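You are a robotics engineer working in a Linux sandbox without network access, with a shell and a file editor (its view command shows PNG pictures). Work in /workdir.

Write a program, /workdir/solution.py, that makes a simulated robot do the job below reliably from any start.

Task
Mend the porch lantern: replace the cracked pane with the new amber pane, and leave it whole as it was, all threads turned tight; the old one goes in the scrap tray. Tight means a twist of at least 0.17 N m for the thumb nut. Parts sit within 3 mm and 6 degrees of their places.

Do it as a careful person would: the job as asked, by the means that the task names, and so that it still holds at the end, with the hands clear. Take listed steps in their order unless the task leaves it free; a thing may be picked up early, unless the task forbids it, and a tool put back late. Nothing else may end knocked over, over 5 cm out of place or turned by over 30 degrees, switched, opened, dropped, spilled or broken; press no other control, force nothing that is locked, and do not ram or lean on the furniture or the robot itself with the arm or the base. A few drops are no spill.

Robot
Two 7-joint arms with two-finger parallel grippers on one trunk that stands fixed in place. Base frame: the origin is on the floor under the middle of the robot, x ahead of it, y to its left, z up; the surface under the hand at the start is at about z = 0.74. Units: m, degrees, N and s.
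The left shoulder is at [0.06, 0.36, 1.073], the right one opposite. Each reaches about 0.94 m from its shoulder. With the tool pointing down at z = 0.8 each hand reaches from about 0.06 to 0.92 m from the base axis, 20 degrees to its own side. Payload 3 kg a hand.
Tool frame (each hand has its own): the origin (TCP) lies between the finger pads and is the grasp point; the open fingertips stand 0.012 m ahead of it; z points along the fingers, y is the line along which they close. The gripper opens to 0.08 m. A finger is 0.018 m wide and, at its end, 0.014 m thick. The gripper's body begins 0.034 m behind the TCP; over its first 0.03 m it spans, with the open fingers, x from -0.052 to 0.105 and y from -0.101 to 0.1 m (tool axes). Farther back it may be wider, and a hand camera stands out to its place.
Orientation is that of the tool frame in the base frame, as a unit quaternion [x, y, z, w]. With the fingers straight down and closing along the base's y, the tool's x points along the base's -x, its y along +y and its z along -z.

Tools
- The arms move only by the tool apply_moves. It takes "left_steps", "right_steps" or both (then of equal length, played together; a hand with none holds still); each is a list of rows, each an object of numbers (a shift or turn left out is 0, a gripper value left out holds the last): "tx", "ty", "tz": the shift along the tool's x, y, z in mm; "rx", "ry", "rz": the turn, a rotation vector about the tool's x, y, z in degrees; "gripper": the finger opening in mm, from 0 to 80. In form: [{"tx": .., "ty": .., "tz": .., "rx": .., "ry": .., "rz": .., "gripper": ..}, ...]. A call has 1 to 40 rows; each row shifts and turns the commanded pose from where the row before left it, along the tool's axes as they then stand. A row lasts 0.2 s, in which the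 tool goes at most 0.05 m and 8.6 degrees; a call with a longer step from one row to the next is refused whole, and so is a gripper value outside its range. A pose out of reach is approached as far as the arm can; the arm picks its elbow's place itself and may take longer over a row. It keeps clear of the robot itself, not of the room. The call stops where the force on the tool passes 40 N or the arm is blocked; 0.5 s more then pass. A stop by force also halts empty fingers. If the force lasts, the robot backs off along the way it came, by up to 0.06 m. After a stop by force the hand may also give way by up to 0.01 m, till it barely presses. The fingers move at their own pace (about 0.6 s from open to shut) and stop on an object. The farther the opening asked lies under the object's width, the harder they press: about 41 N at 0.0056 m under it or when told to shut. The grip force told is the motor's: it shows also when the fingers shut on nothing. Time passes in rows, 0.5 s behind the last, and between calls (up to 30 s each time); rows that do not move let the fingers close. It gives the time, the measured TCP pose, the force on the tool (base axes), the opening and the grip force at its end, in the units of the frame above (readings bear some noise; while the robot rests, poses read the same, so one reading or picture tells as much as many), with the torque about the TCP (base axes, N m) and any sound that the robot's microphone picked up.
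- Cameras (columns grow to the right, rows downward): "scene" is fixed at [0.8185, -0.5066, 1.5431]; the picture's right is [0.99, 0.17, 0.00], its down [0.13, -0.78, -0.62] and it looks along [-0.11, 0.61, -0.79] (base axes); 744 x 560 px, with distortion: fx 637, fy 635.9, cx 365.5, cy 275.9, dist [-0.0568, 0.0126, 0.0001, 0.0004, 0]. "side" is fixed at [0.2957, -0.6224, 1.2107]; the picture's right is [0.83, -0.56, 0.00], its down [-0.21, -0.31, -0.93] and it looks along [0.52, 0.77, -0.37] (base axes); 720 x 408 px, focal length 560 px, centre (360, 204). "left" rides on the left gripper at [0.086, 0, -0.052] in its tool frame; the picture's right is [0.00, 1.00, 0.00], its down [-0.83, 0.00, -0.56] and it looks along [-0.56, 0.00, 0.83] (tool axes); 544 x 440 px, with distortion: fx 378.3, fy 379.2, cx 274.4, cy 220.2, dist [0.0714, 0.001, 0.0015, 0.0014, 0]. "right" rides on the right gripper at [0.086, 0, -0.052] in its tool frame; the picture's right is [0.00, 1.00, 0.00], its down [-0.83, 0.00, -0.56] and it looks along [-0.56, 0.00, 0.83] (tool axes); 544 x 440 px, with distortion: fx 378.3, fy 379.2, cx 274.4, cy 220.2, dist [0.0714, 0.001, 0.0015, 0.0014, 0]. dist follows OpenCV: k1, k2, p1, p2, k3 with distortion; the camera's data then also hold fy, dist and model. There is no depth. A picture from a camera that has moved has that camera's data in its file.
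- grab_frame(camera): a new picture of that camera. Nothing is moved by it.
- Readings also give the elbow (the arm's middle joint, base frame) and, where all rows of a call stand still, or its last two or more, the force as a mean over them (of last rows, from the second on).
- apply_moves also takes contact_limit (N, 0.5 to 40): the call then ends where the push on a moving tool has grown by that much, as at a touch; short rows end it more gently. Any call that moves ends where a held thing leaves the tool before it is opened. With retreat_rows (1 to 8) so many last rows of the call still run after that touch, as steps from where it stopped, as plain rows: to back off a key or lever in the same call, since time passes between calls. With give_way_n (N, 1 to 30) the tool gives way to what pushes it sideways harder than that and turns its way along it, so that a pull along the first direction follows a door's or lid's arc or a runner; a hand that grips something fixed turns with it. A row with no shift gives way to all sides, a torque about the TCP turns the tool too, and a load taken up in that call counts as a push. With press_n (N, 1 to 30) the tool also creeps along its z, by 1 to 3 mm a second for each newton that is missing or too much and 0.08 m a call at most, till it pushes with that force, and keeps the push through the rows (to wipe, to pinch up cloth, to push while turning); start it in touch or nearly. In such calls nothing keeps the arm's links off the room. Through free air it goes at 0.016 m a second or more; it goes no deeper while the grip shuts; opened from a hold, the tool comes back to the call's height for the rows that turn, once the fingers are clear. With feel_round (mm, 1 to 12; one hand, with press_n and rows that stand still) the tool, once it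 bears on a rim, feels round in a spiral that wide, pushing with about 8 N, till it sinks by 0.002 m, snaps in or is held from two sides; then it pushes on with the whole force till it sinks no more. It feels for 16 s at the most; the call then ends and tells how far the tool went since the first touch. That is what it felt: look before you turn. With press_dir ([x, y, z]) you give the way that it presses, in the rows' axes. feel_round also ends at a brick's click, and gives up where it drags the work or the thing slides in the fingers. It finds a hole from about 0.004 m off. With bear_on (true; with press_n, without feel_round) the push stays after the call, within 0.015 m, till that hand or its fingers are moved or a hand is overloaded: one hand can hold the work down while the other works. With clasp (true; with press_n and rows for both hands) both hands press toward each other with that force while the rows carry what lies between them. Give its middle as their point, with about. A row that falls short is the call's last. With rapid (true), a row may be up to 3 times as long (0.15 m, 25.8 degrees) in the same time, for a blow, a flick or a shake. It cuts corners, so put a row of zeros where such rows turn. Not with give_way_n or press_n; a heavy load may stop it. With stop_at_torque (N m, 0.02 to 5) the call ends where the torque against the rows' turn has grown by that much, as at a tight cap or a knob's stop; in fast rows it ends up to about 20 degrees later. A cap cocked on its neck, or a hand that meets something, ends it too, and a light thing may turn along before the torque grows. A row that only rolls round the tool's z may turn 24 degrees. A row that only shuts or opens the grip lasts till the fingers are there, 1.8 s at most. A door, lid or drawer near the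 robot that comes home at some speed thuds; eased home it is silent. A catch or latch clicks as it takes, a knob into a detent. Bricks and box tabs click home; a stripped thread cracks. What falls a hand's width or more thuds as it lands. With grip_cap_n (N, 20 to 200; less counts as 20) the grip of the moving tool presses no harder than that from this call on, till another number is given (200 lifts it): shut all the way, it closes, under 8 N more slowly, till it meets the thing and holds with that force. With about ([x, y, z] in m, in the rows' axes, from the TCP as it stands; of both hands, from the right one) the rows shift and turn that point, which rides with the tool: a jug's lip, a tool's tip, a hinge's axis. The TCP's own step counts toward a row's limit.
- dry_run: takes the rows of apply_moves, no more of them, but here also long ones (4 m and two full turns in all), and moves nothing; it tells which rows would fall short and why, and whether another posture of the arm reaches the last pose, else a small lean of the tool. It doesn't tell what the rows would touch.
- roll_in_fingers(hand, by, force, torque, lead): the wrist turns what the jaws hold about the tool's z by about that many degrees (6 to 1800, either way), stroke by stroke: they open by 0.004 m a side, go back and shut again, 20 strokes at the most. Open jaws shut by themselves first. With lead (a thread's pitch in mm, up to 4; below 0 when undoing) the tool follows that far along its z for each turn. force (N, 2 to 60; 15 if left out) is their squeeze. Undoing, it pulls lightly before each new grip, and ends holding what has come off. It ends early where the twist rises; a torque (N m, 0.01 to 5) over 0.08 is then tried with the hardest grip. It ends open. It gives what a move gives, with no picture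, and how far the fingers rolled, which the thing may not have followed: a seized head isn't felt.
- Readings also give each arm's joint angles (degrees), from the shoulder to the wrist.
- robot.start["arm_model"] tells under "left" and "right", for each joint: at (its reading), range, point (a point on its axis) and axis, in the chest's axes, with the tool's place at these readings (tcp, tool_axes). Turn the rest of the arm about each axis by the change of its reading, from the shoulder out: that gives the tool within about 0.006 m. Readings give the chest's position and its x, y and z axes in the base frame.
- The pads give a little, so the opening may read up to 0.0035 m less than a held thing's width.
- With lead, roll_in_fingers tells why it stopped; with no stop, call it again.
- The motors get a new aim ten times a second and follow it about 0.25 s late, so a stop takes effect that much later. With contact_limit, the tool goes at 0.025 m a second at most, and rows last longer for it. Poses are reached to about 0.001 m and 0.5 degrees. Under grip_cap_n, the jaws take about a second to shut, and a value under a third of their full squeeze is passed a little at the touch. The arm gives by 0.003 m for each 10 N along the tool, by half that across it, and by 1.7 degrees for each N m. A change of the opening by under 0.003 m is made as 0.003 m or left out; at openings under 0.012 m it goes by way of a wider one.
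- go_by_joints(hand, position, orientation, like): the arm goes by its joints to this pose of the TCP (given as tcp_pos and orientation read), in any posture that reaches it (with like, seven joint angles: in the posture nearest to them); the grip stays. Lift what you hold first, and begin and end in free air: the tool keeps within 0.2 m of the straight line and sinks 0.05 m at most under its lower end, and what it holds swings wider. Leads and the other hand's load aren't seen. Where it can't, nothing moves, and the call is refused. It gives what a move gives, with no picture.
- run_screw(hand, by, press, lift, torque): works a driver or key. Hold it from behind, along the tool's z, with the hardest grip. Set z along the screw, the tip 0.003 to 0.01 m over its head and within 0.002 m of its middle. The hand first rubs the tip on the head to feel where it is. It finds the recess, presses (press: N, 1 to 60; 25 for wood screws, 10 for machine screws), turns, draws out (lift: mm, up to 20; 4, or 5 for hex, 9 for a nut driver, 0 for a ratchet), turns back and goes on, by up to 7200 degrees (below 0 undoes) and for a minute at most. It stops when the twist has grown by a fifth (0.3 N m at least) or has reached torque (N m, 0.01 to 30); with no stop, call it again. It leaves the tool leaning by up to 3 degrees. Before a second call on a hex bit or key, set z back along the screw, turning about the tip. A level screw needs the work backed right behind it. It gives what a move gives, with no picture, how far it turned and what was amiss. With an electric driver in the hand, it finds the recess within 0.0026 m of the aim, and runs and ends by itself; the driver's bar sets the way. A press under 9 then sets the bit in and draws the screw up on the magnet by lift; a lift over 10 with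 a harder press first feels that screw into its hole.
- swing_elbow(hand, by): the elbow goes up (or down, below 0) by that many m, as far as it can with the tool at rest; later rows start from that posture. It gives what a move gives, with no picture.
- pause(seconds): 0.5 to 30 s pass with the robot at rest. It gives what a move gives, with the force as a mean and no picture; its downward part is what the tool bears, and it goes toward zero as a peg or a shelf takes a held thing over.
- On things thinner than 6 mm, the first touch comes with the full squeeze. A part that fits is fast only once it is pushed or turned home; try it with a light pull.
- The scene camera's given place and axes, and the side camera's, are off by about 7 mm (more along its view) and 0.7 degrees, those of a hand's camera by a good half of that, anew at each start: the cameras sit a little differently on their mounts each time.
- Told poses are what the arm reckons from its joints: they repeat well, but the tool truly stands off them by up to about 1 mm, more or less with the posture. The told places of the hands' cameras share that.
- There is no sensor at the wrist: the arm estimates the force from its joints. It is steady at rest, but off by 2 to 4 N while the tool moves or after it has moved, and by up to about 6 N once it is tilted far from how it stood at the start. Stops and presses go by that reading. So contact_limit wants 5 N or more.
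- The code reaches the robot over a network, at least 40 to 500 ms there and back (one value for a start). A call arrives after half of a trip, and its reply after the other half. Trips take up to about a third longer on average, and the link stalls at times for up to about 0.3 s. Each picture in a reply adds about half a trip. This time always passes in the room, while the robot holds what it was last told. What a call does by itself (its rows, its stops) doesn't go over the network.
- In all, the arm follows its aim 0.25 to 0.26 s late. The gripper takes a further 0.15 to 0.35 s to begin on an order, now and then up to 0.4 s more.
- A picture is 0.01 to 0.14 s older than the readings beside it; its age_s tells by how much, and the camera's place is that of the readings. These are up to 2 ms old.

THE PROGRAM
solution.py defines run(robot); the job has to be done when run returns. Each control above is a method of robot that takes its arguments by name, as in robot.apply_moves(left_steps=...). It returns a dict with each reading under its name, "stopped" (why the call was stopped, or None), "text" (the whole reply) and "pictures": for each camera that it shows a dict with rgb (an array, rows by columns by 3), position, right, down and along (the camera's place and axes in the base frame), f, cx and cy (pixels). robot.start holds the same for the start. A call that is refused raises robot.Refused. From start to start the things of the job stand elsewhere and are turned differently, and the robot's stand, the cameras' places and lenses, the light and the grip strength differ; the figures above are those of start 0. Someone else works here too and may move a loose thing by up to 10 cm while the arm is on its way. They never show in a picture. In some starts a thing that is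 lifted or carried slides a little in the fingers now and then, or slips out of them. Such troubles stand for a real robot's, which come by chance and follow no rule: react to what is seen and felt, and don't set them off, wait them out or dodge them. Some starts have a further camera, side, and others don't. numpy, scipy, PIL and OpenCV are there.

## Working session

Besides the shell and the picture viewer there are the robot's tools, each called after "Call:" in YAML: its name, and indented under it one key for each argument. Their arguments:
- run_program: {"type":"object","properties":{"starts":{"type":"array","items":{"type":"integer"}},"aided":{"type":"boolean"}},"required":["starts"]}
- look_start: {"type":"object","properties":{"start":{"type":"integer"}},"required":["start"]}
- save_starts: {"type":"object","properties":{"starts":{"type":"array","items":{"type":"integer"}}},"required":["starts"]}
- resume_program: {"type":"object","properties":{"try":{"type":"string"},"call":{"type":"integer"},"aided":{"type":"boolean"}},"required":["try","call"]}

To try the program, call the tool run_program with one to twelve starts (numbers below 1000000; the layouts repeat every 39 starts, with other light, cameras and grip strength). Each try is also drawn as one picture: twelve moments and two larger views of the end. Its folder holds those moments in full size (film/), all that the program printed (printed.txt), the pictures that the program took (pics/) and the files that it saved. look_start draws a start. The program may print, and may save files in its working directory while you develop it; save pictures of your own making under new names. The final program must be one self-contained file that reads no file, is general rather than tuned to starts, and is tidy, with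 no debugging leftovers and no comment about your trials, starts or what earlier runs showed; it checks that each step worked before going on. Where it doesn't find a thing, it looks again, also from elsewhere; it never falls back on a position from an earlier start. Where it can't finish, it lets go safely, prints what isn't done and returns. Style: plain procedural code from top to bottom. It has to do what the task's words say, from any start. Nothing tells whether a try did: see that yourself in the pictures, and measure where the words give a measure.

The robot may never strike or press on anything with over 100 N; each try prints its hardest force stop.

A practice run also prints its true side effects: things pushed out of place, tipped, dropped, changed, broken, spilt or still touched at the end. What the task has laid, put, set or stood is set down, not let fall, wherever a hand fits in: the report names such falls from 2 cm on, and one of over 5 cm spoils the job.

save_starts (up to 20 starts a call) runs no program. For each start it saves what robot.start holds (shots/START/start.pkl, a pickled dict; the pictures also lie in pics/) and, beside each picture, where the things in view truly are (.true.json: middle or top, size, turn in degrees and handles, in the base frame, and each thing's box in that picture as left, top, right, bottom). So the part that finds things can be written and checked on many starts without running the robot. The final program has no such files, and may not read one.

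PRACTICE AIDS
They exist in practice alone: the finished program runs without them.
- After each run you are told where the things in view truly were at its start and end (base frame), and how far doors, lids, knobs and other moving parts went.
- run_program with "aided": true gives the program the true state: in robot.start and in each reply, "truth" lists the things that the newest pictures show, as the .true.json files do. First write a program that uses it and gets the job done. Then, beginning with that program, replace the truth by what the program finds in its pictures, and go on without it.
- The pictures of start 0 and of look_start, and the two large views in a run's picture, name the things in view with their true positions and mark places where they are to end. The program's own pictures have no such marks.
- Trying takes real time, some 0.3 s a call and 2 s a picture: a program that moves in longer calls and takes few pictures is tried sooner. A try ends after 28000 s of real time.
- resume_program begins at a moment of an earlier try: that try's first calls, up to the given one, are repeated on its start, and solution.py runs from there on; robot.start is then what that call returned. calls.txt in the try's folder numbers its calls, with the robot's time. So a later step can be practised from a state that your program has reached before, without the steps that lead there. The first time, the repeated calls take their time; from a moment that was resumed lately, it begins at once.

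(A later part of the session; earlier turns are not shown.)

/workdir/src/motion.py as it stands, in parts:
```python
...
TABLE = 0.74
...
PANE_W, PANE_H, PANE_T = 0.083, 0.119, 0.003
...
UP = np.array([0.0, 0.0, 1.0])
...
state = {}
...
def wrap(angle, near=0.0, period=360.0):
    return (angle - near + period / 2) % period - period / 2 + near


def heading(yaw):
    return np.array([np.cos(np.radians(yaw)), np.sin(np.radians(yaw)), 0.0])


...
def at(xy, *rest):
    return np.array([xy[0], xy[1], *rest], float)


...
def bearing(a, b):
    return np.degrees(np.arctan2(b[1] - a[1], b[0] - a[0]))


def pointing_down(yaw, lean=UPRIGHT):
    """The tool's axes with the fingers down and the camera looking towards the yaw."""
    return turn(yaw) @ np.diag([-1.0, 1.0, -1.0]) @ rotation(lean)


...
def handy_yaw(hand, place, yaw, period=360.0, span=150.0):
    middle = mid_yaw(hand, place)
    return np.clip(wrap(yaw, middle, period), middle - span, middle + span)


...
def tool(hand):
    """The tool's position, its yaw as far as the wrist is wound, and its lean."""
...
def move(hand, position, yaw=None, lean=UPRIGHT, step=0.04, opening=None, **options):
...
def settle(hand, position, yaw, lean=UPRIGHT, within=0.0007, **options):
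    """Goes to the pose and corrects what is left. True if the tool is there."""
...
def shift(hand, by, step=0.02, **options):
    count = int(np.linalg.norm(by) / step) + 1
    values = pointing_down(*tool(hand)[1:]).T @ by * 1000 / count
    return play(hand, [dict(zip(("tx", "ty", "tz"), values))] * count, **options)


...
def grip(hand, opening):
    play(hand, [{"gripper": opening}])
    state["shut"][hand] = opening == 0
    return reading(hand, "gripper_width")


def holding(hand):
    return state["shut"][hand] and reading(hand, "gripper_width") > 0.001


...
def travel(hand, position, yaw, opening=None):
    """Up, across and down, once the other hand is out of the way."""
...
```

```bash
cd /workdir && for s in 17 18; do echo == $s; sed -n '/> fit_new_pane/,$p' runs/019_start$s/log.txt | cut -c1-170; done; echo == 21; cut -c1-170 runs/019_start21/log.txt | head -60
```

```text
== 17
> fit_new_pane t548
 see_frame #55 [0.4592 0.0674 0.8779 3.0] q0.79 T:frame d[0.2, 0.4] z0.815 y-87 t0
 > take_new_pane t556
   see_pane_top #56 None
   see_pane_top #56 [0.7922 0.3292 0.8670 -4.1]
   see_pane_top #56 None
   see_pane_top #56 [0.6708 0.4205 0.8670 -0.4272]
   see_pane_top #56 None
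   see_pane_top #56 None
   see_pane_top #56 None
   see_pane_top #56 [0.7749 0.3304 0.8670 -4.1]
   see_pane_top #56 None
   see_pane_top #56 [0.7718 0.3307 0.8670 -4.1]
   see_pane_top #56 None
  see_new_pane #56 [0.7922 0.3292 0.8670 -4.1 -3.0] T:pane d[-0.8, -3.8] z0.807 y-4 t3
   see_pane_top #57 [0.7932 0.3297 0.8670 -4.2]
   see_pane_top #57 [0.7863 0.3302 0.8670 -4.2]
   see_pane_top #57 [0.7996 0.3292 0.8670 -4.2]
   see_pane_top #57 [0.7791 0.3307 0.8670 -4.2]
   see_pane_top #57 [0.8047 0.3288 0.8670 -4.2]
   see_pane_top #57 [0.8088 0.3285 0.8670 -4.1]
   see_pane_top #57 [0.7750 0.3310 0.8670 -4.2]
   see_pane_top #57 [0.7655 0.3317 0.8670 -4.3]
  see_new_pane #57 [0.7932 0.3297 0.8670 -4.2 -3.0] T:pane d[0.2, -3.3] z0.807 y-4 t3
   see_pane_top #58 [0.7931 0.3297 0.8670 -4.2]
   see_pane_top #58 [0.7843 0.3303 0.8670 -4.2]
   see_pane_top #58 [0.7983 0.3293 0.8670 -4.1]
   see_pane_top #58 [0.7782 0.3307 0.8670 -4.1]
   see_pane_top #58 [0.8046 0.3288 0.8670 -4.1]
   see_pane_top #58 [0.7713 0.3312 0.8670 -4.2]
   see_pane_top #58 [0.7670 0.3315 0.8670 -4.2]
  see_new_pane #58 [0.7931 0.3297 0.8670 -4.2 -3.0] T:pane d[0.1, -3.3] z0.807 y-4 t3
  grasp ok t577 [0.7932 0.3308 0.8430] w0.0027
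 take_new_pane #58 [-0.0000 0.0001 0.0950]
 held_pane #59 [-0.0002 0.0003 0.0950]
 > lower_into_slots t585 [-0.0002 0.0003 0.0950]
  ! t587 l [0.4141 0.0652 1.0157] y-87 w0.0 the held thing left the tool; the commanded pose is 
 lower_into_slots #59 False
 see_frame #60 [0.4592 0.0672 0.8780 3.0] q0.81 T:frame d[0.2, -0.8] z0.815 y-87 t0
 see_cracks #61 None
 see_pane_top #61 None
> withdraw t594
 straighten l 3.0s [ 10 -25  38 150  20  52  36] [ 47 -23   2 148   1  56  50] [ 0. -0. 39.] 
== 18
> fit_new_pane t569
 see_frame #54 [0.4563 0.0673 0.8780 1.1166] q0.79 T:frame d[-0.7, 0.3] z0.815 y-89 t0
 > take_new_pane t576
   see_pane_top #55 None
   see_pane_top #55 None
   see_pane_top #55 [0.6675 0.3685 0.8670 -0.3819]
   see_pane_top #55 None
   see_pane_top #55 [0.7731 0.2789 0.8670 -29.7]
   see_pane_top #55 None
   see_pane_top #55 None
   see_pane_top #55 None
   see_pane_top #55 None
   see_pane_top #55 [0.6671 0.3685 0.8670 -0.3833]
   see_pane_top #55 None
  see_new_pane #55 [0.7731 0.2789 0.8670 -29.7 -3.1] T:pane d[-1.9, -3.1] z0.807 y-29 t3
   see_pane_top #56 [0.7729 0.2791 0.8670 -29.7]
   see_pane_top #56 [0.7671 0.2824 0.8670 -29.6]
   see_pane_top #56 [0.7808 0.2746 0.8670 -29.7]
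   see_pane_top #56 [0.7869 0.2711 0.8670 -29.7]
   see_pane_top #56 [0.7630 0.2847 0.8670 -29.6]
   see_pane_top #56 [0.7930 0.2677 0.8670 -29.7]
   see_pane_top #56 [0.7498 0.2923 0.8670 -29.6]
  see_new_pane #56 [0.7729 0.2791 0.8670 -29.7 -3.1] T:pane d[-2.1, -2.9] z0.807 y-29 t3
   see_pane_top #57 [0.7729 0.2789 0.8670 -29.0]
   see_pane_top #57 [0.7720 0.2795 0.8670 -29.0]
   see_pane_top #57 [0.7802 0.2750 0.8670 -28.9]
   see_pane_top #57 [0.7869 0.2712 0.8670 -28.9]
   see_pane_top #57 [0.7581 0.2872 0.8670 -29.1]
   see_pane_top #57 [0.7957 0.2664 0.8670 -28.9]
   see_pane_top #57 [0.7506 0.2914 0.8670 -29.1]
   see_pane_top #57 [0.7490 0.2922 0.8670 -29.2]
   see_pane_top #57 [0.7361 0.2995 0.8670 -29.2]
  see_new_pane #57 [0.7729 0.2789 0.8670 -29.0 -3.3] T:pane d[-2.1, -3.1] z0.807 y-29 t3
  grasp ok t602 [0.7737 0.2805 0.8426] w0.0025
 take_new_pane #57 [0.0001 -0.0004 0.0945]
 held_pane #58 [-0.0016 -0.0005 0.0945]
 > lower_into_slots t611 [-0.0016 -0.0005 0.0945]
  ! t612 l [0.4063 0.0671 1.0174] y-89 w0.0 the held thing left the tool; the commanded pose is 
 lower_into_slots #58 False
 see_frame #59 [0.4564 0.0674 0.8780 1.1171] q0.78 T:frame d[-0.6, 0.4] z0.815 y-89 t0
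 see_cracks #60 None
 see_pane_top #60 None
> withdraw t621
 straighten l 3.0s [ 16 -25  32 152  17  50  36] [ 46 -25   2 149   1  56  48] [-0.  1. 41.] 
 straighten r 3.6s [ 27 -22 -51 125 -18  70 -15] [-29 -13   0 126   0  67 -30] [-0. -0.  0.] 
== 21
> bring_lantern_near t0
 see_roof #1 [0.7273 0.0976 0.8873 0.0073] q0.89 T:roof d[-0.7, 2.6] z0.905 y-90 t0
 see_roof #2 [0.7279 0.0975 0.8870 0.0149] q0.93 T:roof d[-0.1, 2.5] z0.905 y-90 t0
 > calibrate t13 left
  see_roof #3 [0.7277 0.0973 0.8871 0.0224] q0.90 T:roof d[-0.3, 2.3] z0.905 y-90 t0
  straighten l 4.5s [  4  37  23  81 -15  66 -61] [ 20  33   2  76   0  71 -68] [ 1. -1. 54.] 
  solve_mount #9 ([-0.0021 -0.0046 0.0076 0.1997 -0.1992 0.0843],[0.7279 0.0948 0.8780 -0.0948])
 free_place #10 [0.5079 0.0648]
 > move_lantern t54 [0.5079 0.0648 0.8780 -0.0948]
  see_roof #11 [0.7279 0.0949 0.8781 -0.1320] q0.91 T:roof d[-0.1, -0.1] z0.905 y-90 t0
  see_roof #12 [0.7279 0.0950 0.8781 -0.0849] q0.79 T:roof d[-0.1, -0.0] z0.905 y-90 t0
  grasp ok t76 [0.7280 0.0949 0.9167] w0.033
  see_roof #13 None q0.35
  see_roof #14 None q0.49
  see_roof #15 None q0.57
  see_roof #16 None q0.27
  see_roof #17 None q0.49
  see_roof #18 None q0.46
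  see_roof #19 None q0.49
  see_roof #20 None q0.57
> withdraw t118
```

```bash
cd /workdir && ls runs/019_start17 | head -100 | tr '\n' ' '; echo; ls runs/019_start17/film; tail -12 runs/019_start17/calls.txt | cut -c1-300; cat runs/019_start17/printed.txt
```

```text
001_find_lantern.pkl 002_find_lantern.pkl 003_find_lantern.pkl 004_find_lantern.pkl 005_calibrate.pkl 006_calibrate.pkl 007_calibrate.pkl 008_calibrate.pkl 009_calibrate.pkl 010_calibrate.pkl 011_free_place.pkl 012_find_lantern.pkl 013_grasp_knob.pkl 014_find_lantern.pkl 015_find_lantern.pkl 016_calibrate.pkl 017_calibrate.pkl 018_calibrate.pkl 019_calibrate.pkl 020_calibrate.pkl 021_calibrate.pkl 022_find_lantern.pkl 023_calibrate.pkl 024_calibrate.pkl 025_calibrate.pkl 026_calibrate.pkl 027_calibrate.pkl 028_calibrate.pkl 029_find_lantern.pkl 030_inspect_pane.pkl 031_find_lantern.pkl 032_free_place.pkl 033_grasp_nut_on_stud.pkl 034_find_lantern.pkl 035_grasp_nut_on_stud.pkl 036_lift_nut_off.pkl 037_find_lantern.pkl 038_free_place.pkl 039_grasp_nut_on_stud.pkl 040_find_lantern.pkl 041_grasp_nut_on_stud.pkl 042_lift_nut_off.pkl 043_find_lantern.pkl 044_find_roof.pkl 045_free_place.pkl 046_grasp_knob.pkl 047_find_roof.pkl 048_scrap_old_pane.pkl 049_find_lantern.pkl 050_inspect_pane.pkl 051_scrap_old_pane.pkl 052_scrap_old_pane.pkl 053_held_pane.pkl 054_lies_in_tray.pkl 055_find_lantern.pkl 056_take_new_pane.pkl 057_take_new_pane.pkl 058_take_new_pane.pkl 059_held_pane.pkl 060_find_lantern.pkl 061_inspect_pane.pkl calls.txt film film.png log.txt pics printed.txt solution.py 
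00_0s.png
01_28s.png
02_58s.png
03_81s.png
04_111s.png
05_146s.png
06_207s.png
07_259s.png
08_321s.png
09_400s.png
10_494s.png
11_602s.png
302 585.2 s grab_frame
303 586.6 s apply_moves
304 587.8 s apply_moves
305 589.1 s apply_moves
306 592.1 s apply_moves
307 592.2 s grab_frame
308 594.3 s apply_moves
309 594.4 s grab_frame
310 595.4 s apply_moves
311 597.3 s go_by_joints
312 600.7 s apply_moves
313 602.3 s apply_moves
Stopped, as the new pane has dropped. Not done: fit new pane, put roof on, put nuts on, put lantern back
clock 602.3 pics 61 cpu 55
```

```bash
cd /workdir && ls runs/019_start21 | tr '\n' ' '; echo; cut -c1-260 runs/019_start21/calls.txt | sed -n 30,62p; cat runs/019_start21/printed.txt
```

```text
001_find_lantern.pkl 002_find_lantern.pkl 003_find_lantern.pkl 004_calibrate.pkl 005_calibrate.pkl 006_calibrate.pkl 007_calibrate.pkl 008_calibrate.pkl 009_calibrate.pkl 010_free_place.pkl 011_find_lantern.pkl 012_grasp_knob.pkl 013_find_lantern.pkl 014_find_lantern.pkl 015_find_lantern.pkl 016_find_lantern.pkl 017_find_lantern.pkl 018_find_lantern.pkl 019_find_lantern.pkl 020_find_lantern.pkl calls.txt film film.png log.txt pics printed.txt solution.py 
30 66.0 s apply_moves
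31 67.2 s apply_moves
32 68.4 s apply_moves
33 69.5 s apply_moves
34 70.6 s apply_moves
35 71.8 s apply_moves
36 74.4 s apply_moves
37 76.5 s apply_moves
38 77.9 s apply_moves
39 81.9 s apply_moves
40 83.0 s apply_moves
41 84.1 s apply_moves
42 85.7 s apply_moves
43 88.0 s apply_moves
44 89.6 s apply_moves
45 90.7 s apply_moves
46 91.1 s grab_frame
47 94.0 s apply_moves
48 94.3 s grab_frame
49 97.9 s apply_moves
50 98.3 s grab_frame
51 102.0 s apply_moves
52 102.3 s grab_frame
53 105.3 s apply_moves
54 105.7 s grab_frame
55 110.0 s apply_moves
56 110.5 s grab_frame
57 114.2 s apply_moves
58 114.6 s grab_frame
59 118.1 s apply_moves
60 118.6 s grab_frame
61 123.4 s apply_moves
62 124.5 s apply_moves
Stopped, as the lantern is not to be seen. Not done: bring lantern near, find cracked pane, take nuts off, take roof off, scrap old pane, fit new pane, put roof on, put nuts on, put lantern back
clock 124.5 pics 20 cpu 20
```

View /workdir/runs/019_start21/film.png

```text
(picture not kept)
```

```bash
cd /workdir && cat > dev/t_carry.py <<'EOF'


def run(robot):
    state.clear()
    state.update(robot=robot, now=robot.start, mounts={}, shut={"left": True, "right": False}, working="left")
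    def tell(s):
        n = state["now"]
        t = [(x['name'], np.round(x['centre'], 4).tolist(), x['tilt']) for x in robot.grab_frame(camera="scene").get('truth', []) if x['name'] in ('lantern frame',)]
        print(s, n['clock'], np.round(tool("left")[0], 4), n['left_wrist_force'], n['left_ft_torque'], n['left_gripper_width'], n['left_grasp_force'], n['stopped'], t)
    tell('start')
    shift("left", 0.007 * UP, step=0.004); tell('lift')
    for k in range(7):
        shift("left", np.array([-0.03, -0.004, 0]), step=0.015); tell('carry')
EOF
cat src/motion.py dev/t_carry.py > solution.py
```

```text
(no output)
```

Call:
resume_program:
  try: "019_start21"
  call: 37
  aided: true

```text
start 21: the program ran to its end; ended at 95 s after 17 calls; force stops 0; side effects: lantern frame tipped; lantern frame was pushed out of place; lantern roof is still touched; picture: runs/020_start21/film.png
truly, at the start (base frame, m): amber pane middle [0.781, 0.274, 0.807], turned 23.0 degrees; amber pane middle [0.728, 0.049, 0.817], turned 0.0 degrees; amber pane middle [0.728, 0.141, 0.817], turned -180.0 degrees; lantern roof middle [0.728, 0.095, 0.905], turned -90.0 degrees; thumb nut middle [0.682, 0.141, 0.889], turned -90.0 degrees; thumb nut middle [0.774, 0.049, 0.889], turned -90.0 degrees; cracked pane middle [0.682, 0.095, 0.817], turned -90.0 degrees; scrap tray top [0.758, -0.14, 0.744], turned -90.0 degrees; pine blank middle [0.748, 0.383, 0.749], turned 0.0 degrees; stop peg middle [0.708, 0.518, 0.767], turned -90.0 degrees; aluminum fence middle [0.748, 0.467, 0.766], turned 0.0 degrees; star knob middle [0.62, 0.595, 0.752], turned 90.0 degrees; pane stand middle [0.779, 0.277, 0.755], turned 23.0 degrees; peg holder middle [0.748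, 0.49, 0.75], turned -90.0 degrees
truly, at the end (base frame, m): amber pane middle [0.781, 0.274, 0.807], turned 23.0 degrees; amber pane middle [0.585, 0.027, 0.838], turned -1.0 degrees; amber pane middle [0.62, 0.072, 0.869], turned 91.0 degrees; amber pane middle [0.583, 0.119, 0.842], turned 179.0 degrees; lantern roof middle [0.53, 0.069, 0.909], turned -89.0 degrees; thumb nut middle [0.503, 0.116, 0.87], turned -89.0 degrees; thumb nut middle [0.577, 0.023, 0.923], turned -89.0 degrees; cracked pane middle [0.548, 0.073, 0.811], turned -89.0 degrees; scrap tray top [0.758, -0.14, 0.744], turned -90.0 degrees; lantern frame middle [0.585, 0.073, 0.839], turned -89.0 degrees; scrap tray middle [0.758, -0.14, 0.752], turned -90.0 degrees; pane stand middle [0.779, 0.277, 0.755], turned 23.0 degrees; pine blank middle [0.748, 0.383, 0.749], turned 0.0 degrees
start 76.5 [0.7281 0.0952 0.9168] [-3.6, 0.7, 0.8] [-0.06, -0.19, 0.12] 0.033 43.7 None [('lantern frame', [0.728, 0.095, 0.815], 0)]
lift 79.1 [0.7286 0.0952 0.9256] [-0.3, 1.6, 1.9] [-0.18, -0.07, -0.2] 0.033 42.9 None [('lantern frame', [0.728, 0.095, 0.815], 0)]
carry 81.2 [0.7011 0.0915 0.9301] [4.1, 2.4, 8.5] [-0.54, -0.16, 0.04] 0.033 43.0 None [('lantern frame', [0.71, 0.091, 0.82], 5)]
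carry 83.2 [0.6712 0.09   0.9348] [3.2, 6.4, 16.3] [-0.15, 0.01, 0.04] 0.033 43.0 None [('lantern frame', [0.696, 0.091, 0.828], 14)]
carry 85.3 [0.6405 0.0861 0.9354] [-1.1, 6.5, 18.1] [0.11, -0.08, -0.13] 0.033 43.2 None [('lantern frame', [0.681, 0.089, 0.834], 23)]
carry 87.5 [0.6088 0.0813 0.9313] [-2.6, 6.6, 11.6] [0.1, -0.14, 0.03] 0.033 43.0 None [('lantern frame', [0.666, 0.086, 0.838], 32)]
carry 89.6 [0.5786 0.0763 0.9234] [-0.1, 0.1, -3.7] [-0.21, 0.07, -0.08] 0.033 43.2 None [('lantern frame', [0.647, 0.081, 0.839], 40)]
carry 91.7 [0.5478 0.0716 0.925 ] [-0.2, 0.5, -3.3] [-0.13, 0.03, -0.16] 0.033 43.5 None [('lantern frame', [0.615, 0.077, 0.839], 38)]
carry 93.9 [0.5184 0.0674 0.9248] [1.1, 1.0, -1.9] [-0.28, 0.05, -0.17] 0.033 43.2 None [('lantern frame', [0.585, 0.073, 0.839], 39)]
```

```bash
cd /workdir && python3 -c "
from PIL import Image
a=Image.open('runs/019_start17/film.png');b=Image.open('runs/019_start18/film.png')
print(a.size)
o=Image.new('RGB',(1280,400));o.paste(a.crop((0,600,640,1000)),(0,0));o.paste(b.crop((0,600,640,1000)),(640,0));o.save('v/a.png')"; grep -h "left the tool" runs/01[6-9]*/log.txt | wc -l; for f in runs/01[6-9]*/log.txt; do echo -n "$f: "; awk '/^>/{s=$2} /left the tool/{printf "%s@%s ", s, $2} /held_pane/{ if ($NF+0>0.105) printf "SLIDE(%s,%s) ", s,$NF} END{print ""}' $f; done
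```

```text
(1280, 1000)
13
runs/016_start0/log.txt: 
runs/016_start1/log.txt: SLIDE(scrap_old_pane,0.1214]) 
runs/016_start2/log.txt: 
runs/016_start3/log.txt: SLIDE(fit_new_pane,0.1142]) 
runs/017_start1/log.txt: 
runs/017_start2/log.txt: 
runs/017_start3/log.txt: 
runs/017_start4/log.txt: put_roof_on@t653 put_nuts_on@t737 put_nuts_on@t791 
runs/017_start5/log.txt: take_nuts_off@t270 
runs/017_start6/log.txt: put_nuts_on@t908 
runs/017_start7/log.txt: 
runs/017_start8/log.txt: 
runs/018_start10/log.txt: put_nuts_on@t884 put_nuts_on@t1101 
runs/018_start11/log.txt: 
runs/018_start12/log.txt: take_nuts_off@t429 take_nuts_off@t458 
runs/018_start13/log.txt: 
runs/018_start14/log.txt: 
runs/018_start15/log.txt: 
runs/018_start16/log.txt: 
runs/018_start9/log.txt: take_nuts_off@t402 
runs/019_start12/log.txt: 
runs/019_start16/log.txt: 
runs/019_start17/log.txt: fit_new_pane@t587 
runs/019_start18/log.txt: fit_new_pane@t612 
runs/019_start19/log.txt: 
runs/019_start20/log.txt: 
runs/019_start21/log.txt: 
runs/019_start22/log.txt: take_roof_off@t565 
```

View /workdir/v/a.png

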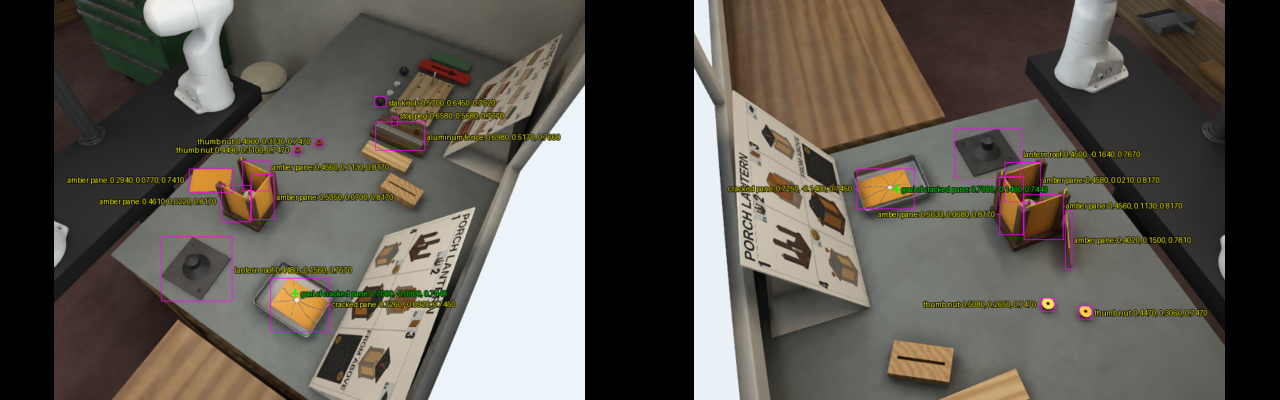

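```bash
cd /workdir && cat > dev/t_slip.py <<'EOF'


def run(robot):
    state.clear()
    r = robot.pause(seconds=0.5)
    state.update(robot=robot, now=r, mounts={}, shut={"left": True, "right": False}, working="left")
    def tell(s):
        n = state["now"]
        t = [(np.round(x['centre'], 3).tolist(), x['tilt'], round(x['yaw'])) for x in robot.grab_frame(camera="scene").get('truth', []) if x['name'] in ('amber pane',) and abs(x['centre'][2]-0.817)>0.003]
        print(s, n['clock'], np.round(tool("left")[0], 3), n['left_wrist_force'], n['left_gripper_width'], n['stopped'], t)
    tell('start')
    for k in range(6):
        shift("left", np.array([0.014, 0, -0.004]), step=0.015); tell('carry')
    print(state['now']['text'])
EOF
cat src/motion.py dev/t_slip.py > solution.py
```

```text
(no output)
```

Call:
resume_program:
  try: "019_start17"
  call: 302
  aided: true

```text
start 17: the program ran to its end; ended at 593 s after 14 calls; force stops 0; side effects: lantern frame was pushed out of place; picture: runs/021_start17/film.png
truly, at the start (base frame, m): amber pane middle [0.793, 0.333, 0.807], turned -4.0 degrees; amber pane middle [0.678, 0.099, 0.817], turned 0.0 degrees; amber pane middle [0.724, 0.145, 0.817], turned 90.0 degrees; amber pane middle [0.678, 0.191, 0.817], turned -180.0 degrees; lantern roof middle [0.678, 0.145, 0.905], turned -90.0 degrees; thumb nut middle [0.632, 0.191, 0.889], turned -90.0 degrees; thumb nut middle [0.724, 0.099, 0.889], turned -90.0 degrees; cracked pane middle [0.632, 0.145, 0.817], turned -90.0 degrees; scrap tray top [0.708, -0.09, 0.744], turned -90.0 degrees; pine blank middle [0.698, 0.433, 0.749], turned 0.0 degrees; aluminum fence middle [0.698, 0.517, 0.766], turned 0.0 degrees; stop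 peg middle [0.658, 0.568, 0.767], turned -90.0 degrees; peg holder middle [0.698, 0.54, 0.75], turned -90.0 degrees; lantern frame middle [0.678, 0.145, 0.815], turned -90.0 degrees; pane stand middle [0.793, 0.336, 0.755], turned -4.0 degrees; stop peg middle [0.738, 0.568, 0.767], turned -90.0 degrees
truly, at the end (base frame, m): amber pane middle [0.314, 0.033, 0.741], turned -79.0 degrees; amber pane middle [0.461, 0.022, 0.817], turned 3.0 degrees; amber pane middle [0.505, 0.07, 0.817], turned 93.0 degrees; amber pane middle [0.456, 0.113, 0.817], turned -177.0 degrees; lantern roof middle [0.448, -0.156, 0.767], turned -86.0 degrees; thumb nut middle [0.449, 0.31, 0.747], turned -11.0 degrees; thumb nut middle [0.49, 0.373, 0.747], turned -11.0 degrees; cracked pane middle [0.726, -0.092, 0.745], turned -90.0 degrees; scrap tray top [0.708, -0.09, 0.744], turned -90.0 degrees; lantern frame middle [0.459, 0.067, 0.815], turned -87.0 degrees; scrap tray middle [0.708, -0.09, 0.752], turned -90.0 degrees
start 586.4 [0.328 0.059 1.038] [0.9, 1.2, 0.2] 0.0027 None [([0.329, 0.06, 1.003], 0, -87)]
carry 587.5 [0.343 0.06  1.035] [0.5, 1.1, -1.8] 0.0027 None [([0.343, 0.061, 0.999], 0, -87)]
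carry 588.5 [0.356 0.059 1.031] [2.0, -0.4, -0.1] 0.0027 None [([0.357, 0.06, 0.994], 0, -87)]
carry 589.8 [0.371 0.059 1.027] [0.8, 1.6, -1.4] 0.0 stopped in row 1 (left hand): the held thing left the tool; the commanded pose is now the measured one [([0.322, 0.043, 0.775], 67, -87)]
carry 590.8 [0.384 0.059 1.022] [0.3, 0.3, 0.1] 0.0 None [([0.314, 0.033, 0.741], 90, -79)]
carry 591.9 [0.399 0.059 1.018] [1.7, 1.0, -2.1] 0.0 None [([0.314, 0.033, 0.741], 90, -79)]
carry 592.9 [0.413 0.059 1.015] [0.5, 2.8, -0.1] 0.0 None [([0.314, 0.033, 0.741], 90, -79)]
clock: 592.9
left_tcp_pos: [0.4133, 0.059, 1.0154]
left_orientation: [0.687, 0.727, 0.0, 0.002]
left_wrist_force: [0.5, 2.8, -0.1]
left_ft_torque: [-0.41, 0.1, -0.01]
left_gripper_width: 0.0
left_grasp_force: 27.2
left_joint angles: [10.9, -11.8, 29.1, 139.1, 7.3, 51.3, -51.9]
left_elbow: [0.058, 0.3191, 1.3971]
right_tcp_pos: [0.4824, -0.5988, 1.1228]
right_orientation: [-0.002, 1.0, -0.002, -0.001]
right_wrist_force: [0.7, -1.4, 0.1]
right_ft_torque: [0.21, 0.09, 0.15]
right_gripper_width: 0.0703
right_grasp_force: 0.1
right_joint angles: [-6.8, -13.7, -20.9, 125.0, -5.5, 67.9, -25.3]
right_elbow: [0.0572, -0.3889, 1.3978]
left joints allow a turn about the tool's z of: [160.0, -210.0]
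chest position: [-0.0001, 0.0001, 1.0729]
chest axes: [[1.0, 0.0, 0.0001], [0.0, 1.0, 0.0], [-0.0001, 0.0, 1.0]]
```

```bash
cd /workdir && sed -n 285,303p runs/019_start17/calls.txt | tr '\n' ';'; cat > dev/t_slip.py <<'EOF'


def run(robot):
    state.clear()
    r = robot.pause(seconds=0.5)
    state.update(robot=robot, now=r, mounts={}, shut={"left": True, "right": False}, working="left")
    def tell(s):
        n = state["now"]
        t = [(np.round(x['centre'], 3).tolist(), x['tilt'], round(x['yaw'])) for x in robot.grab_frame(camera="scene").get('truth', []) if x['name'] in ('amber pane',) and (abs(x['centre'][2]-0.817)>0.003 or x['centre'][0]>0.55)]
        print(s, n['clock'], np.round(tool("left")[0], 3), n['left_gripper_width'], (n['stopped'] or '')[28:60], t)
    tell('start')
    z = TABLE + 0.095 + 0.008
    move("left", np.array([0.74, 0.25, 0.903]), 0, step=0.02); tell('out')
    move("left", np.array([0.72, 0.22, z]), 0, step=0.02); tell('down')
    for p in [(0.68,0.14),(0.66,0.06),(0.72,0.10),(0.70,0.2),(0.66,0.1),(0.72,0.2),(0.66,0.1)]:
        move("left", at(p, z), 0, step=0.02); tell('carry')
        if not holding("left"): break
    robot.pause(seconds=1); tell('end')
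EOF
cat src/motion.py dev/t_slip.py > solution.py
```

```text
285 551.9 s apply_moves;286 555.9 s apply_moves;287 556.0 s grab_frame;288 560.0 s apply_moves;289 560.1 s grab_frame;290 563.6 s apply_moves;291 563.7 s grab_frame;292 567.6 s apply_moves;293 569.9 s apply_moves;294 570.1 s grab_frame;295 572.6 s apply_moves;296 573.5 s apply_moves;297 575.7 s apply_moves;298 576.9 s apply_moves;299 579.2 s apply_moves;300 580.8 s apply_moves;301 585.0 s apply_moves;302 585.2 s grab_frame;303 586.6 s apply_moves;
```

Call:
resume_program:
  try: "019_start17"
  call: 299
  aided: true

```text
start 17: the program ran to its end; ended at 600 s after 22 calls; force stops 0; side effects: lantern frame was pushed out of place; lantern pane0 is still touched; picture: runs/022_start17/film.png
truly, at the start (base frame, m): amber pane middle [0.793, 0.333, 0.807], turned -4.0 degrees; amber pane middle [0.678, 0.099, 0.817], turned 0.0 degrees; amber pane middle [0.724, 0.145, 0.817], turned 90.0 degrees; amber pane middle [0.678, 0.191, 0.817], turned -180.0 degrees; lantern roof middle [0.678, 0.145, 0.905], turned -90.0 degrees; thumb nut middle [0.632, 0.191, 0.889], turned -90.0 degrees; thumb nut middle [0.724, 0.099, 0.889], turned -90.0 degrees; cracked pane middle [0.632, 0.145, 0.817], turned -90.0 degrees; scrap tray top [0.708, -0.09, 0.744], turned -90.0 degrees; pine blank middle [0.698, 0.433, 0.749], turned 0.0 degrees; aluminum fence middle [0.698, 0.517, 0.766], turned 0.0 degrees; stop peg middle [0.658, 0.568, 0.767], turned -90.0 degrees; peg holder middle [0.698, 0.54, 0.75], turned -90.0 degrees; lantern frame middle [0.678, 0.145, 0.815], turned -90.0 degrees; pane stand middle [0.793, 0.336, 0.755], turned -4.0 degrees; stop peg middle [0.738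, 0.568, 0.767], turned -90.0 degrees
truly, at the end (base frame, m): amber pane middle [0.659, 0.1, 0.807], turned 0.0 degrees; amber pane middle [0.461, 0.022, 0.817], turned 3.0 degrees; amber pane middle [0.505, 0.07, 0.817], turned 93.0 degrees; amber pane middle [0.456, 0.113, 0.817], turned -177.0 degrees; lantern roof middle [0.448, -0.156, 0.767], turned -86.0 degrees; thumb nut middle [0.449, 0.31, 0.747], turned -11.0 degrees; thumb nut middle [0.49, 0.373, 0.747], turned -11.0 degrees; cracked pane middle [0.726, -0.092, 0.745], turned -90.0 degrees; scrap tray top [0.708, -0.09, 0.744], turned -90.0 degrees; lantern frame middle [0.459, 0.067, 0.815], turned -87.0 degrees; scrap tray middle [0.708, -0.09, 0.752], turned -90.0 degrees; lantern leaflet middle [0.925, -0.017, 0.873], turned -86.0 degrees; pane stand middle [0.793, 0.336, 0.755], turned -4.0 degrees; pine blank middle [0.698, 0.433, 0.749], turned 0.0 degrees; aluminum fence middle [0.698, 0.517, 0.766], turned 0.0 degrees; bit organizer leaflet middle [0.447, 0.035, 0.533], turned -90.0 degrees
start 580.3 [0.793 0.328 0.903] 0.0027  [([0.793, 0.33, 0.867], 3, -4)]
out 582.2 [0.74  0.25  0.903] 0.0027  [([0.739, 0.25, 0.867], 0, 0)]
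down 583.8 [0.719 0.22  0.843] 0.0027  [([0.719, 0.22, 0.808], 0, 0)]
carry 585.6 [0.68  0.14  0.843] 0.0027  [([0.679, 0.139, 0.807], 1, 0)]
carry 587.6 [0.66  0.06  0.843] 0.0027  [([0.659, 0.06, 0.807], 0, 0)]
carry 589.3 [0.72  0.1   0.843] 0.0027  [([0.719, 0.1, 0.807], 0, 0)]
carry 591.3 [0.701 0.2   0.843] 0.0027  [([0.699, 0.201, 0.808], 1, 0)]
carry 593.4 [0.66  0.1   0.843] 0.0027  [([0.659, 0.1, 0.808], 0, 0)]
carry 595.4 [0.72  0.2   0.843] 0.0027  [([0.719, 0.2, 0.807], 0, 0)]
carry 597.4 [0.66  0.101 0.843] 0.0027  [([0.659, 0.1, 0.808], 0, 0)]
end 597.4 [0.66  0.101 0.843] 0.0027  [([0.659, 0.1, 0.807], 0, 0)]
```

```bash
cd /workdir && cat > dev/h_test.py <<'EOF'


def log(*a):
    with open('log.txt','a') as f: print(*a,file=f)
def truths(cam="scene"):
    r = state['robot'].grab_frame(camera=cam)
    return r.get('truth', [])
def tell(s, hand="left", cam="scene"):
    n = state["now"]; T = truths(cam)
    t = [(np.round(x['centre'], 4).tolist(), x['tilt'], round(x['yaw'])) for x in T if x['name'] in ('amber pane',) and (abs(x['centre'][2]-0.817)>0.003 or x['centre'][0]>0.55)]
    t += [(np.round(x['centre'][:2], 4).tolist(), round(x['yaw'])) for x in T if x['name'] in ('scrap tray',) and 'centre' in x]
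    log(s, n['clock'], np.round(tool(hand)[0], 4), n[hand+'_wrist_force'], n[hand+'_gripper_width'], (n['stopped'] or '')[28:50], t)
    return T
def loose(T):
    return [x for x in T if x['name']=='amber pane' and x['centre'][2]<0.80][0]
def lay_flat(hand, foot, ahead, length):
    yaw, lean = handy_yaw(hand, foot, bearing((0,0),ahead) + 90, 180), np.array([15.0, 0, 0])
    if pointing_down(yaw, lean)[:, 2] @ ahead < 0:
        lean = -lean
    along = pointing_down(yaw, lean)[:, 2]
    across = np.cos(np.radians(15)) * ahead + np.sin(np.radians(15)) * UP
    settle(hand, foot - length * along + 0.045 * UP, yaw, lean, step=0.03)
    move(hand, foot - length * along - 0.006 * UP, yaw, lean, contact_limit=8)
    grip(hand, 14)
    move(hand, foot - 0.098 * along, yaw, lean, step=0.006)
    grip(hand, 70)
    for slope in np.radians([40, 50, 60, 70, 78]):
        top = foot + PANE_H * (np.cos(slope) * UP - np.sin(slope) * ahead)
        move(hand, top + 0.033 * across + 0.006 * along, yaw, lean, step=0.006)
    shift(hand, -0.008 * ahead, step=0.002)
    shift(hand, 0.08 * UP)
EOF
cat > dev/t_flip.py <<'EOF'


def run(robot):
    state.clear()
    r = robot.pause(seconds=0.5)
    state.update(robot=robot, now=r, mounts={}, shut={"left": True, "right": False}, working="left")
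    move("left", np.array([0.72, 0.2, 0.903]), 0, step=0.02); tell('out')
    lay_flat("left", np.array([0.66, 0.05, TABLE]), heading(-80), 0.095)
    T = tell('laid'); p = loose(T); c = np.array(p['centre'])
    log(p)
    grip("left", 50)
    yaw = wrap(p['yaw'], 0, 180)
    settle("left", at(c, TABLE + 0.03), yaw)
    move("left", at(c, TABLE + 0.008), yaw, contact_limit=6); tell('pressed')
    z = tool("left")[0][2]
    robot.grab_frame(camera="left")
    shift("left", -0.001 * UP); tell('pressed more')
    move("left", np.array([0.68, 0.045, z - 0.002]), 0, step=0.008); tell('dragged')
    shift("left", 0.02 * UP); T = tell('up')
    p = loose(T); c = np.array(p['centre'])
    grip("left", 70)
    lean = np.array([4.0, 0, 0]); axes = pointing_down(0, lean)
    off = axes @ (0, 0.035, 0.012)
    edge = at(c, TABLE) + (0, PANE_H / 2 + 0.008, 0)
    settle("left", edge + 0.008 * UP - off, 0, lean)
    move("left", edge - 0.004 * UP - off, 0, lean, contact_limit=6); tell('table')
    z0 = (tool("left")[0] + off)[2]
    settle("left", at(edge, TABLE + 0.0015) - off, 0, lean, within=0.0004); tell('hover')
    wall = -0.025
    for y in (0.008, 0.004, 0.002, 0, -0.002, -0.004):
        move("left", np.array([c[0], wall + PANE_H + y, TABLE + 0.0015]) - off, 0, lean, step=0.003); tell('push')
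    wall -= 0.004
    for k, phi in enumerate(np.radians([3, 6, 10, 15, 20, 27, 35, 45, 55, 65, 75])):
        wall -= 0.0005
        lean = np.array([min(15, 4.0 + 2 * k), 0, 0]); off = pointing_down(0, lean) @ (0, 0.035, 0.012)
        move("left", np.array([c[0], wall + PANE_H * np.cos(phi), TABLE + 0.0005 + PANE_H * np.sin(phi)]) - off, 0, lean, step=0.003); tell('arc %.0f' % np.degrees(phi))
EOF
cat src/motion.py dev/h_test.py dev/t_flip.py > solution.py
```

```text
(no output)
```

Call:
resume_program:
  try: "019_start17"
  call: 299
  aided: true

```text
start 17: the program ran to its end; ended at 653 s after 77 calls; force stops 0; side effects: lantern frame was pushed out of place; picture: runs/023_start17/film.png
truly, at the start (base frame, m): amber pane middle [0.793, 0.333, 0.807], turned -4.0 degrees; amber pane middle [0.678, 0.099, 0.817], turned 0.0 degrees; amber pane middle [0.724, 0.145, 0.817], turned 90.0 degrees; amber pane middle [0.678, 0.191, 0.817], turned -180.0 degrees; lantern roof middle [0.678, 0.145, 0.905], turned -90.0 degrees; thumb nut middle [0.632, 0.191, 0.889], turned -90.0 degrees; thumb nut middle [0.724, 0.099, 0.889], turned -90.0 degrees; cracked pane middle [0.632, 0.145, 0.817], turned -90.0 degrees; scrap tray top [0.708, -0.09, 0.744], turned -90.0 degrees; pine blank middle [0.698, 0.433, 0.749], turned 0.0 degrees; aluminum fence middle [0.698, 0.517, 0.766], turned 0.0 degrees; stop peg middle [0.658, 0.568, 0.767], turned -90.0 degrees; peg holder middle [0.698, 0.54, 0.75], turned -90.0 degrees; lantern frame middle [0.678, 0.145, 0.815], turned -90.0 degrees; pane stand middle [0.793, 0.336, 0.755], turned -4.0 degrees; stop peg middle [0.738, 0.568, 0.767], turned -90.0 degrees
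truly, at the end (base frame, m): amber pane middle [0.68, 0.03, 0.741], turned 0.0 degrees; amber pane middle [0.461, 0.022, 0.817], turned 3.0 degrees; amber pane middle [0.505, 0.07, 0.817], turned 93.0 degrees; amber pane middle [0.456, 0.113, 0.817], turned -177.0 degrees; lantern roof middle [0.448, -0.156, 0.767], turned -86.0 degrees; thumb nut middle [0.449, 0.31, 0.747], turned -11.0 degrees; thumb nut middle [0.49, 0.373, 0.747], turned -11.0 degrees; cracked pane middle [0.726, -0.096, 0.745], turned -90.0 degrees; scrap tray top [0.709, -0.094, 0.744], turned -90.0 degrees; scrap tray middle [0.709, -0.094, 0.752], turned -90.0 degrees; lantern leaflet middle [0.925, -0.017, 0.873], turned -86.0 degrees; lantern frame middle [0.459, 0.067, 0.815], turned -87.0 degrees; pane stand middle [0.793, 0.336, 0.755], turned -4.0 degrees
```

```bash
cd /workdir && cat runs/023_start17/log.txt | cut -c1-400
```

```text
out 582.5 [0.7197 0.2    0.9035] [4.0, 0.6, -2.5] 0.0027  [([0.719, 0.2, 0.867], 0, 0), ([0.708, -0.09], -90)]
laid 603.5 [0.6441 0.1404 0.8472] [1.6, 1.8, -3.0] 0.0707  [([0.654, 0.072, 0.741], 90, 10), ([0.708, -0.09], -90)]
{'name': 'amber pane', 'centre': [0.654, 0.072, 0.741], 'size': [0.083, 0.003, 0.119], 'yaw': 10.0, 'tilt': 90, 'foot_top_z': [0.74, 0.743]}
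pressed 611.8 [0.6534 0.0713 0.7554] [2.3, 1.0, -1.6] 0.0505 : the force on the too [([0.654, 0.072, 0.741], 90, 10), ([0.708, -0.09], -90)]
pressed more 613.0 [0.6542 0.0719 0.7552] [0.8, 0.2, 0.4] 0.0505  [([0.655, 0.072, 0.741], 90, 10), ([0.708, -0.09], -90)]
dragged 614.8 [0.6804 0.045  0.7551] [0.5, 3.3, 4.9] 0.0505  [([0.681, 0.045, 0.741], 90, 0), ([0.708, -0.09], -90)]
up 616.1 [0.6804 0.0448 0.7722] [2.9, 0.4, -1.4] 0.0505  [([0.681, 0.045, 0.741], 90, 0), ([0.708, -0.09], -90)]
table 622.2 [0.6816 0.0786 0.7556] [-0.3, 0.3, -1.1] 0.0707 : the force on the too [([0.681, 0.045, 0.741], 90, 0), ([0.708, -0.09], -90)]
hover 624.0 [0.6809 0.0781 0.7558] [1.8, 1.3, -0.8] 0.0703  [([0.681, 0.045, 0.741], 90, 0), ([0.708, -0.09], -90)]
push 625.7 [0.6805 0.0685 0.7554] [1.2, 1.4, -0.2] 0.0707  [([0.681, 0.043, 0.741], 90, 0), ([0.708, -0.09], -90)]
push 626.9 [0.6811 0.0635 0.756 ] [0.5, 1.0, -0.6] 0.0707  [([0.681, 0.038, 0.741], 90, 0), ([0.708, -0.09], -90)]
push 628.1 [0.6819 0.0621 0.7567] [1.5, 1.0, -1.4] 0.0707  [([0.681, 0.037, 0.741], 90, 0), ([0.708, -0.09], -90)]
push 629.1 [0.6803 0.06   0.7553] [2.5, 1.0, -0.2] 0.0707  [([0.681, 0.034, 0.741], 90, 0), ([0.708, -0.09], -90)]
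push 630.2 [0.6809 0.0583 0.7556] [2.1, 2.2, 0.3] 0.0707  [([0.68, 0.033, 0.741], 90, 0), ([0.708, -0.091], -90)]
push 631.2 [0.6815 0.0558 0.7561] [0.0, 2.3, -0.6] 0.0707  [([0.68, 0.03, 0.741], 90, 0), ([0.709, -0.094], -90)]
arc 3 632.5 [0.681  0.0554 0.7612] [0.8, 0.8, -1.2] 0.0707  [([0.68, 0.03, 0.741], 90, 0), ([0.709, -0.094], -90)]
arc 6 633.9 [0.6812 0.0548 0.7682] [1.2, 0.0, -2.5] 0.0707  [([0.68, 0.03, 0.741], 90, 0), ([0.709, -0.094], -90)]
arc 10 635.5 [0.6804 0.0533 0.7788] [1.2, 2.0, -1.0] 0.0707  [([0.68, 0.03, 0.741], 90, 0), ([0.709, -0.094], -90)]
arc 15 637.2 [0.6816 0.0516 0.7887] [1.6, 2.8, -2.6] 0.0707  [([0.68, 0.03, 0.741], 90, 0), ([0.709, -0.094], -90)]
arc 20 638.8 [0.6805 0.0476 0.8004] [1.6, 1.1, -1.6] 0.0707  [([0.68, 0.03, 0.741], 90, 0), ([0.709, -0.094], -90)]
arc 27 640.7 [0.6809 0.0444 0.8145] [0.4, 1.7, -1.2] 0.0707  [([0.68, 0.03, 0.741], 90, 0), ([0.709, -0.094], -90)]
arc 35 642.9 [0.6811 0.034  0.8294] [1.3, 0.4, -2.1] 0.0707  [([0.68, 0.03, 0.741], 90, 0), ([0.709, -0.094], -90)]
arc 45 645.2 [0.6813 0.0206 0.8453] [1.0, 1.2, -3.3] 0.0707  [([0.68, 0.03, 0.741], 90, 0), ([0.709, -0.094], -90)]
arc 55 647.6 [0.6809 0.0042 0.8586] [0.4, 1.3, -2.7] 0.0707  [([0.68, 0.03, 0.741], 90, 0), ([0.709, -0.094], -90)]
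arc 65 650.0 [ 0.6811 -0.0145  0.8699] [1.7, 0.2, -1.7] 0.0707  [([0.68, 0.03, 0.741], 90, 0), ([0.709, -0.094], -90)]
arc 75 652.3 [ 0.6814 -0.0341  0.876 ] [1.2, 1.9, -1.7] 0.0707  [([0.68, 0.03, 0.741], 90, 0), ([0.709, -0.094], -90)]
```

```bash
cd /workdir && cat > dev/t_edge.py <<'EOF'


import pickle
def run(robot):
    state.clear()
    r = robot.pause(seconds=0.5)
    state.update(robot=robot, now=r, mounts={}, shut={"left": True, "right": False}, working="left")
    move("left", np.array([0.72, 0.2, 0.903]), 0, step=0.02); tell('out')
    lay_flat("left", np.array([0.66, 0.05, TABLE]), heading(-80), 0.095)
    for k, (p, yaw) in enumerate([((0.50, -0.27, 1.05), 0), ((0.60, -0.27, 1.05), 0), ((0.56, -0.20, 1.05), -60), ((0.56, -0.40, 1.05), 90), ((0.62, -0.35, 1.05), 180)]):
        travel("right", np.array(p), yaw)
        pickle.dump({**state['now'], **robot.grab_frame(camera="right"), 'mount': None}, open('%03d_edge.pkl' % k, 'wb'))
EOF
cat src/motion.py dev/h_test.py dev/t_edge.py > solution.py; cat dev/pk.py; cat dev/vt.py
```

```text
import sys,cv2,numpy as np,pickle
out=sys.argv[1]; n=int(sys.argv[2]); sc=float(sys.argv[3]); ims=[]
for f in sys.argv[4:]:
    d=pickle.load(open(f,'rb')); im=list(d['pictures'].values())[0]['rgb'][:,:,::-1]
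    im=cv2.resize(im,(int(544*sc),int(440*sc)),interpolation=cv2.INTER_CUBIC if sc>1 else cv2.INTER_AREA)
    cv2.putText(im,f.split('/')[-1][:-4],(5,18),0,0.55,(0,255,255),1); ims.append(im)
while len(ims)%n: ims.append(ims[0]*0)
cv2.imwrite(out,np.vstack([np.hstack(ims[i:i+n]) for i in range(0,len(ims),n)]))
import sys,glob,pickle,time,numpy as np,cv2
exec(open('src/motion.py').read()); exec(open('src/vision.py').read()); exec(open('src/things.py').read())
np.set_printoptions(precision=2,suppress=True,linewidth=200)
def load(f,mount=np.zeros(6)):
    d=pickle.load(open(f,'rb')); h,p=list(d['pictures'].items())[0]
    return developed(p,mount),d,h
def tr(d,name): return [t for t in d['truth'] if t['name']==name and 'centre' in t]
def draw(view,outl,sc=1.0,txt=''):
    im=np.clip(255*(np.clip(view['rgb'],0,255)/255)**0.75,0,255).astype(np.uint8)[:,:,::-1]; im=cv2.resize(im,None,fx=sc,fy=sc,interpolation=cv2.INTER_CUBIC)
    if outl is not None:
        m=edges(view,outl,2); ok=m[2]&(np.abs(misses(view,outl,m))<1)
        for p,o in zip(project(view,outl[:,:3]),ok):
            if np.abs(p).max()<2000: cv2.circle(im,tuple(((p+0.5)*sc*16-8).astype(int)),int(16*max(1,sc/2)),(0,255,0) if o else (0,0,255),-1,cv2.LINE_AA,4)
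    cv2.putText(im,txt,(4,14),0,0.45,(0,255,255),1); return im
def sheet(ims,n,out='v/a.png'):
    while len(ims)%n: ims.append(ims[0]*0)
    cv2.imwrite(out,np.vstack([np.hstack(ims[i:i+n]) for i in range(0,len(ims),n)]))
def tpose(t,dz): return np.array([*t['centre'][:2],t['centre'][2]-dz,t['yaw']+90.])
def calib(run,ROOF,verbose=False):
    fs=sorted(glob.glob(run+'/*_mend.pkl'))[3:]; M={}
    for h in('left','right'):
        L=[load(f) for f in fs]; L=[l for l in L if l[2]==h]
        if not L: continue
        T=tpose(tr(L[0][1],'lantern roof')[0],0.027)
        ps=[match(l[0],ROOF,T,0.012,4,0.004)[0] for l in L]
        m,p=solve_mount([l[0] for l in L],ROOF,ps,np.zeros(6)); M[h]=m; M[h+'p']=p
        if verbose:
            e=np.array([fit(mounted(l[0],m),ROOF,p,0.004)[0]-p for l in L])*[1000,1000,1000,1]
            print(run[5:],h[0],m*[1000,1000,1000,1,1,1],'err',(p-T)[[0,1,3]]*[1000,1000,1],'scatter',np.abs(e).max(0))
    return M
def mm_off(v,O,reach=5):
    m=edges(v,O,reach); n=np.cross(O[:,3:6],UP); g=((project(v,O[:,:3]+0.001*n)-project(v,O[:,:3]))*m[1]).sum(1)
    return np.where(m[2],-misses(v,O,m)/g,np.nan)
MM=pickle.load(open('dev/mounts.pkl','rb'))
def loadc(f):
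    v,d,h=load(f); return mounted(v,MM[f.rsplit('/',1)[0],h]),d,h
def L(f):
    if '*' in f: f=sorted(glob.glob(f))[0]
    d=pickle.load(open(f,'rb')); h,p=list(d['pictures'].items())[0]
    return developed(p,d['mount']),d,h
def P(run,n): return L('runs/%s/%03d_*.pkl'%(run,n))
```

Call:
resume_program:
  try: "019_start17"
  call: 299
  aided: true

```text
start 17: the program ran to its end; ended at 624 s after 29 calls; force stops 0; side effects: lantern frame was pushed out of place; picture: runs/024_start17/film.png
truly, at the start (base frame, m): amber pane middle [0.793, 0.333, 0.807], turned -4.0 degrees; amber pane middle [0.678, 0.099, 0.817], turned 0.0 degrees; amber pane middle [0.724, 0.145, 0.817], turned 90.0 degrees; amber pane middle [0.678, 0.191, 0.817], turned -180.0 degrees; lantern roof middle [0.678, 0.145, 0.905], turned -90.0 degrees; thumb nut middle [0.632, 0.191, 0.889], turned -90.0 degrees; thumb nut middle [0.724, 0.099, 0.889], turned -90.0 degrees; cracked pane middle [0.632, 0.145, 0.817], turned -90.0 degrees; scrap tray top [0.708, -0.09, 0.744], turned -90.0 degrees; pine blank middle [0.698, 0.433, 0.749], turned 0.0 degrees; aluminum fence middle [0.698, 0.517, 0.766], turned 0.0 degrees; stop peg middle [0.658, 0.568, 0.767], turned -90.0 degrees; peg holder middle [0.698, 0.54, 0.75], turned -90.0 degrees; lantern frame middle [0.678, 0.145, 0.815], turned -90.0 degrees; pane stand middle [0.793, 0.336, 0.755], turned -4.0 degrees; stop peg middle [0.738, 0.568, 0.767], turned -90.0 degrees
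truly, at the end (base frame, m): amber pane middle [0.656, 0.07, 0.741], turned 10.0 degrees; amber pane middle [0.461, 0.022, 0.817], turned 3.0 degrees; amber pane middle [0.505, 0.07, 0.817], turned 93.0 degrees; amber pane middle [0.456, 0.113, 0.817], turned -177.0 degrees; lantern roof middle [0.448, -0.156, 0.767], turned -86.0 degrees; thumb nut middle [0.449, 0.31, 0.747], turned -11.0 degrees; thumb nut middle [0.49, 0.373, 0.747], turned -11.0 degrees; cracked pane middle [0.726, -0.092, 0.745], turned -90.0 degrees; scrap tray top [0.708, -0.09, 0.744], turned -90.0 degrees; star knob middle [0.57, 0.645, 0.752], turned 90.0 degrees; scrap tray middle [0.708, -0.09, 0.752], turned -90.0 degrees; stop peg middle [0.658, 0.568, 0.767], turned -90.0 degrees; aluminum fence middle [0.698, 0.517, 0.766], turned 0.0 degrees
```

```bash
cd /workdir && python3 dev/pk.py v/a.png 3 0.8 runs/024_start17/*_edge.pkl && echo ok
```

```text
ok
```

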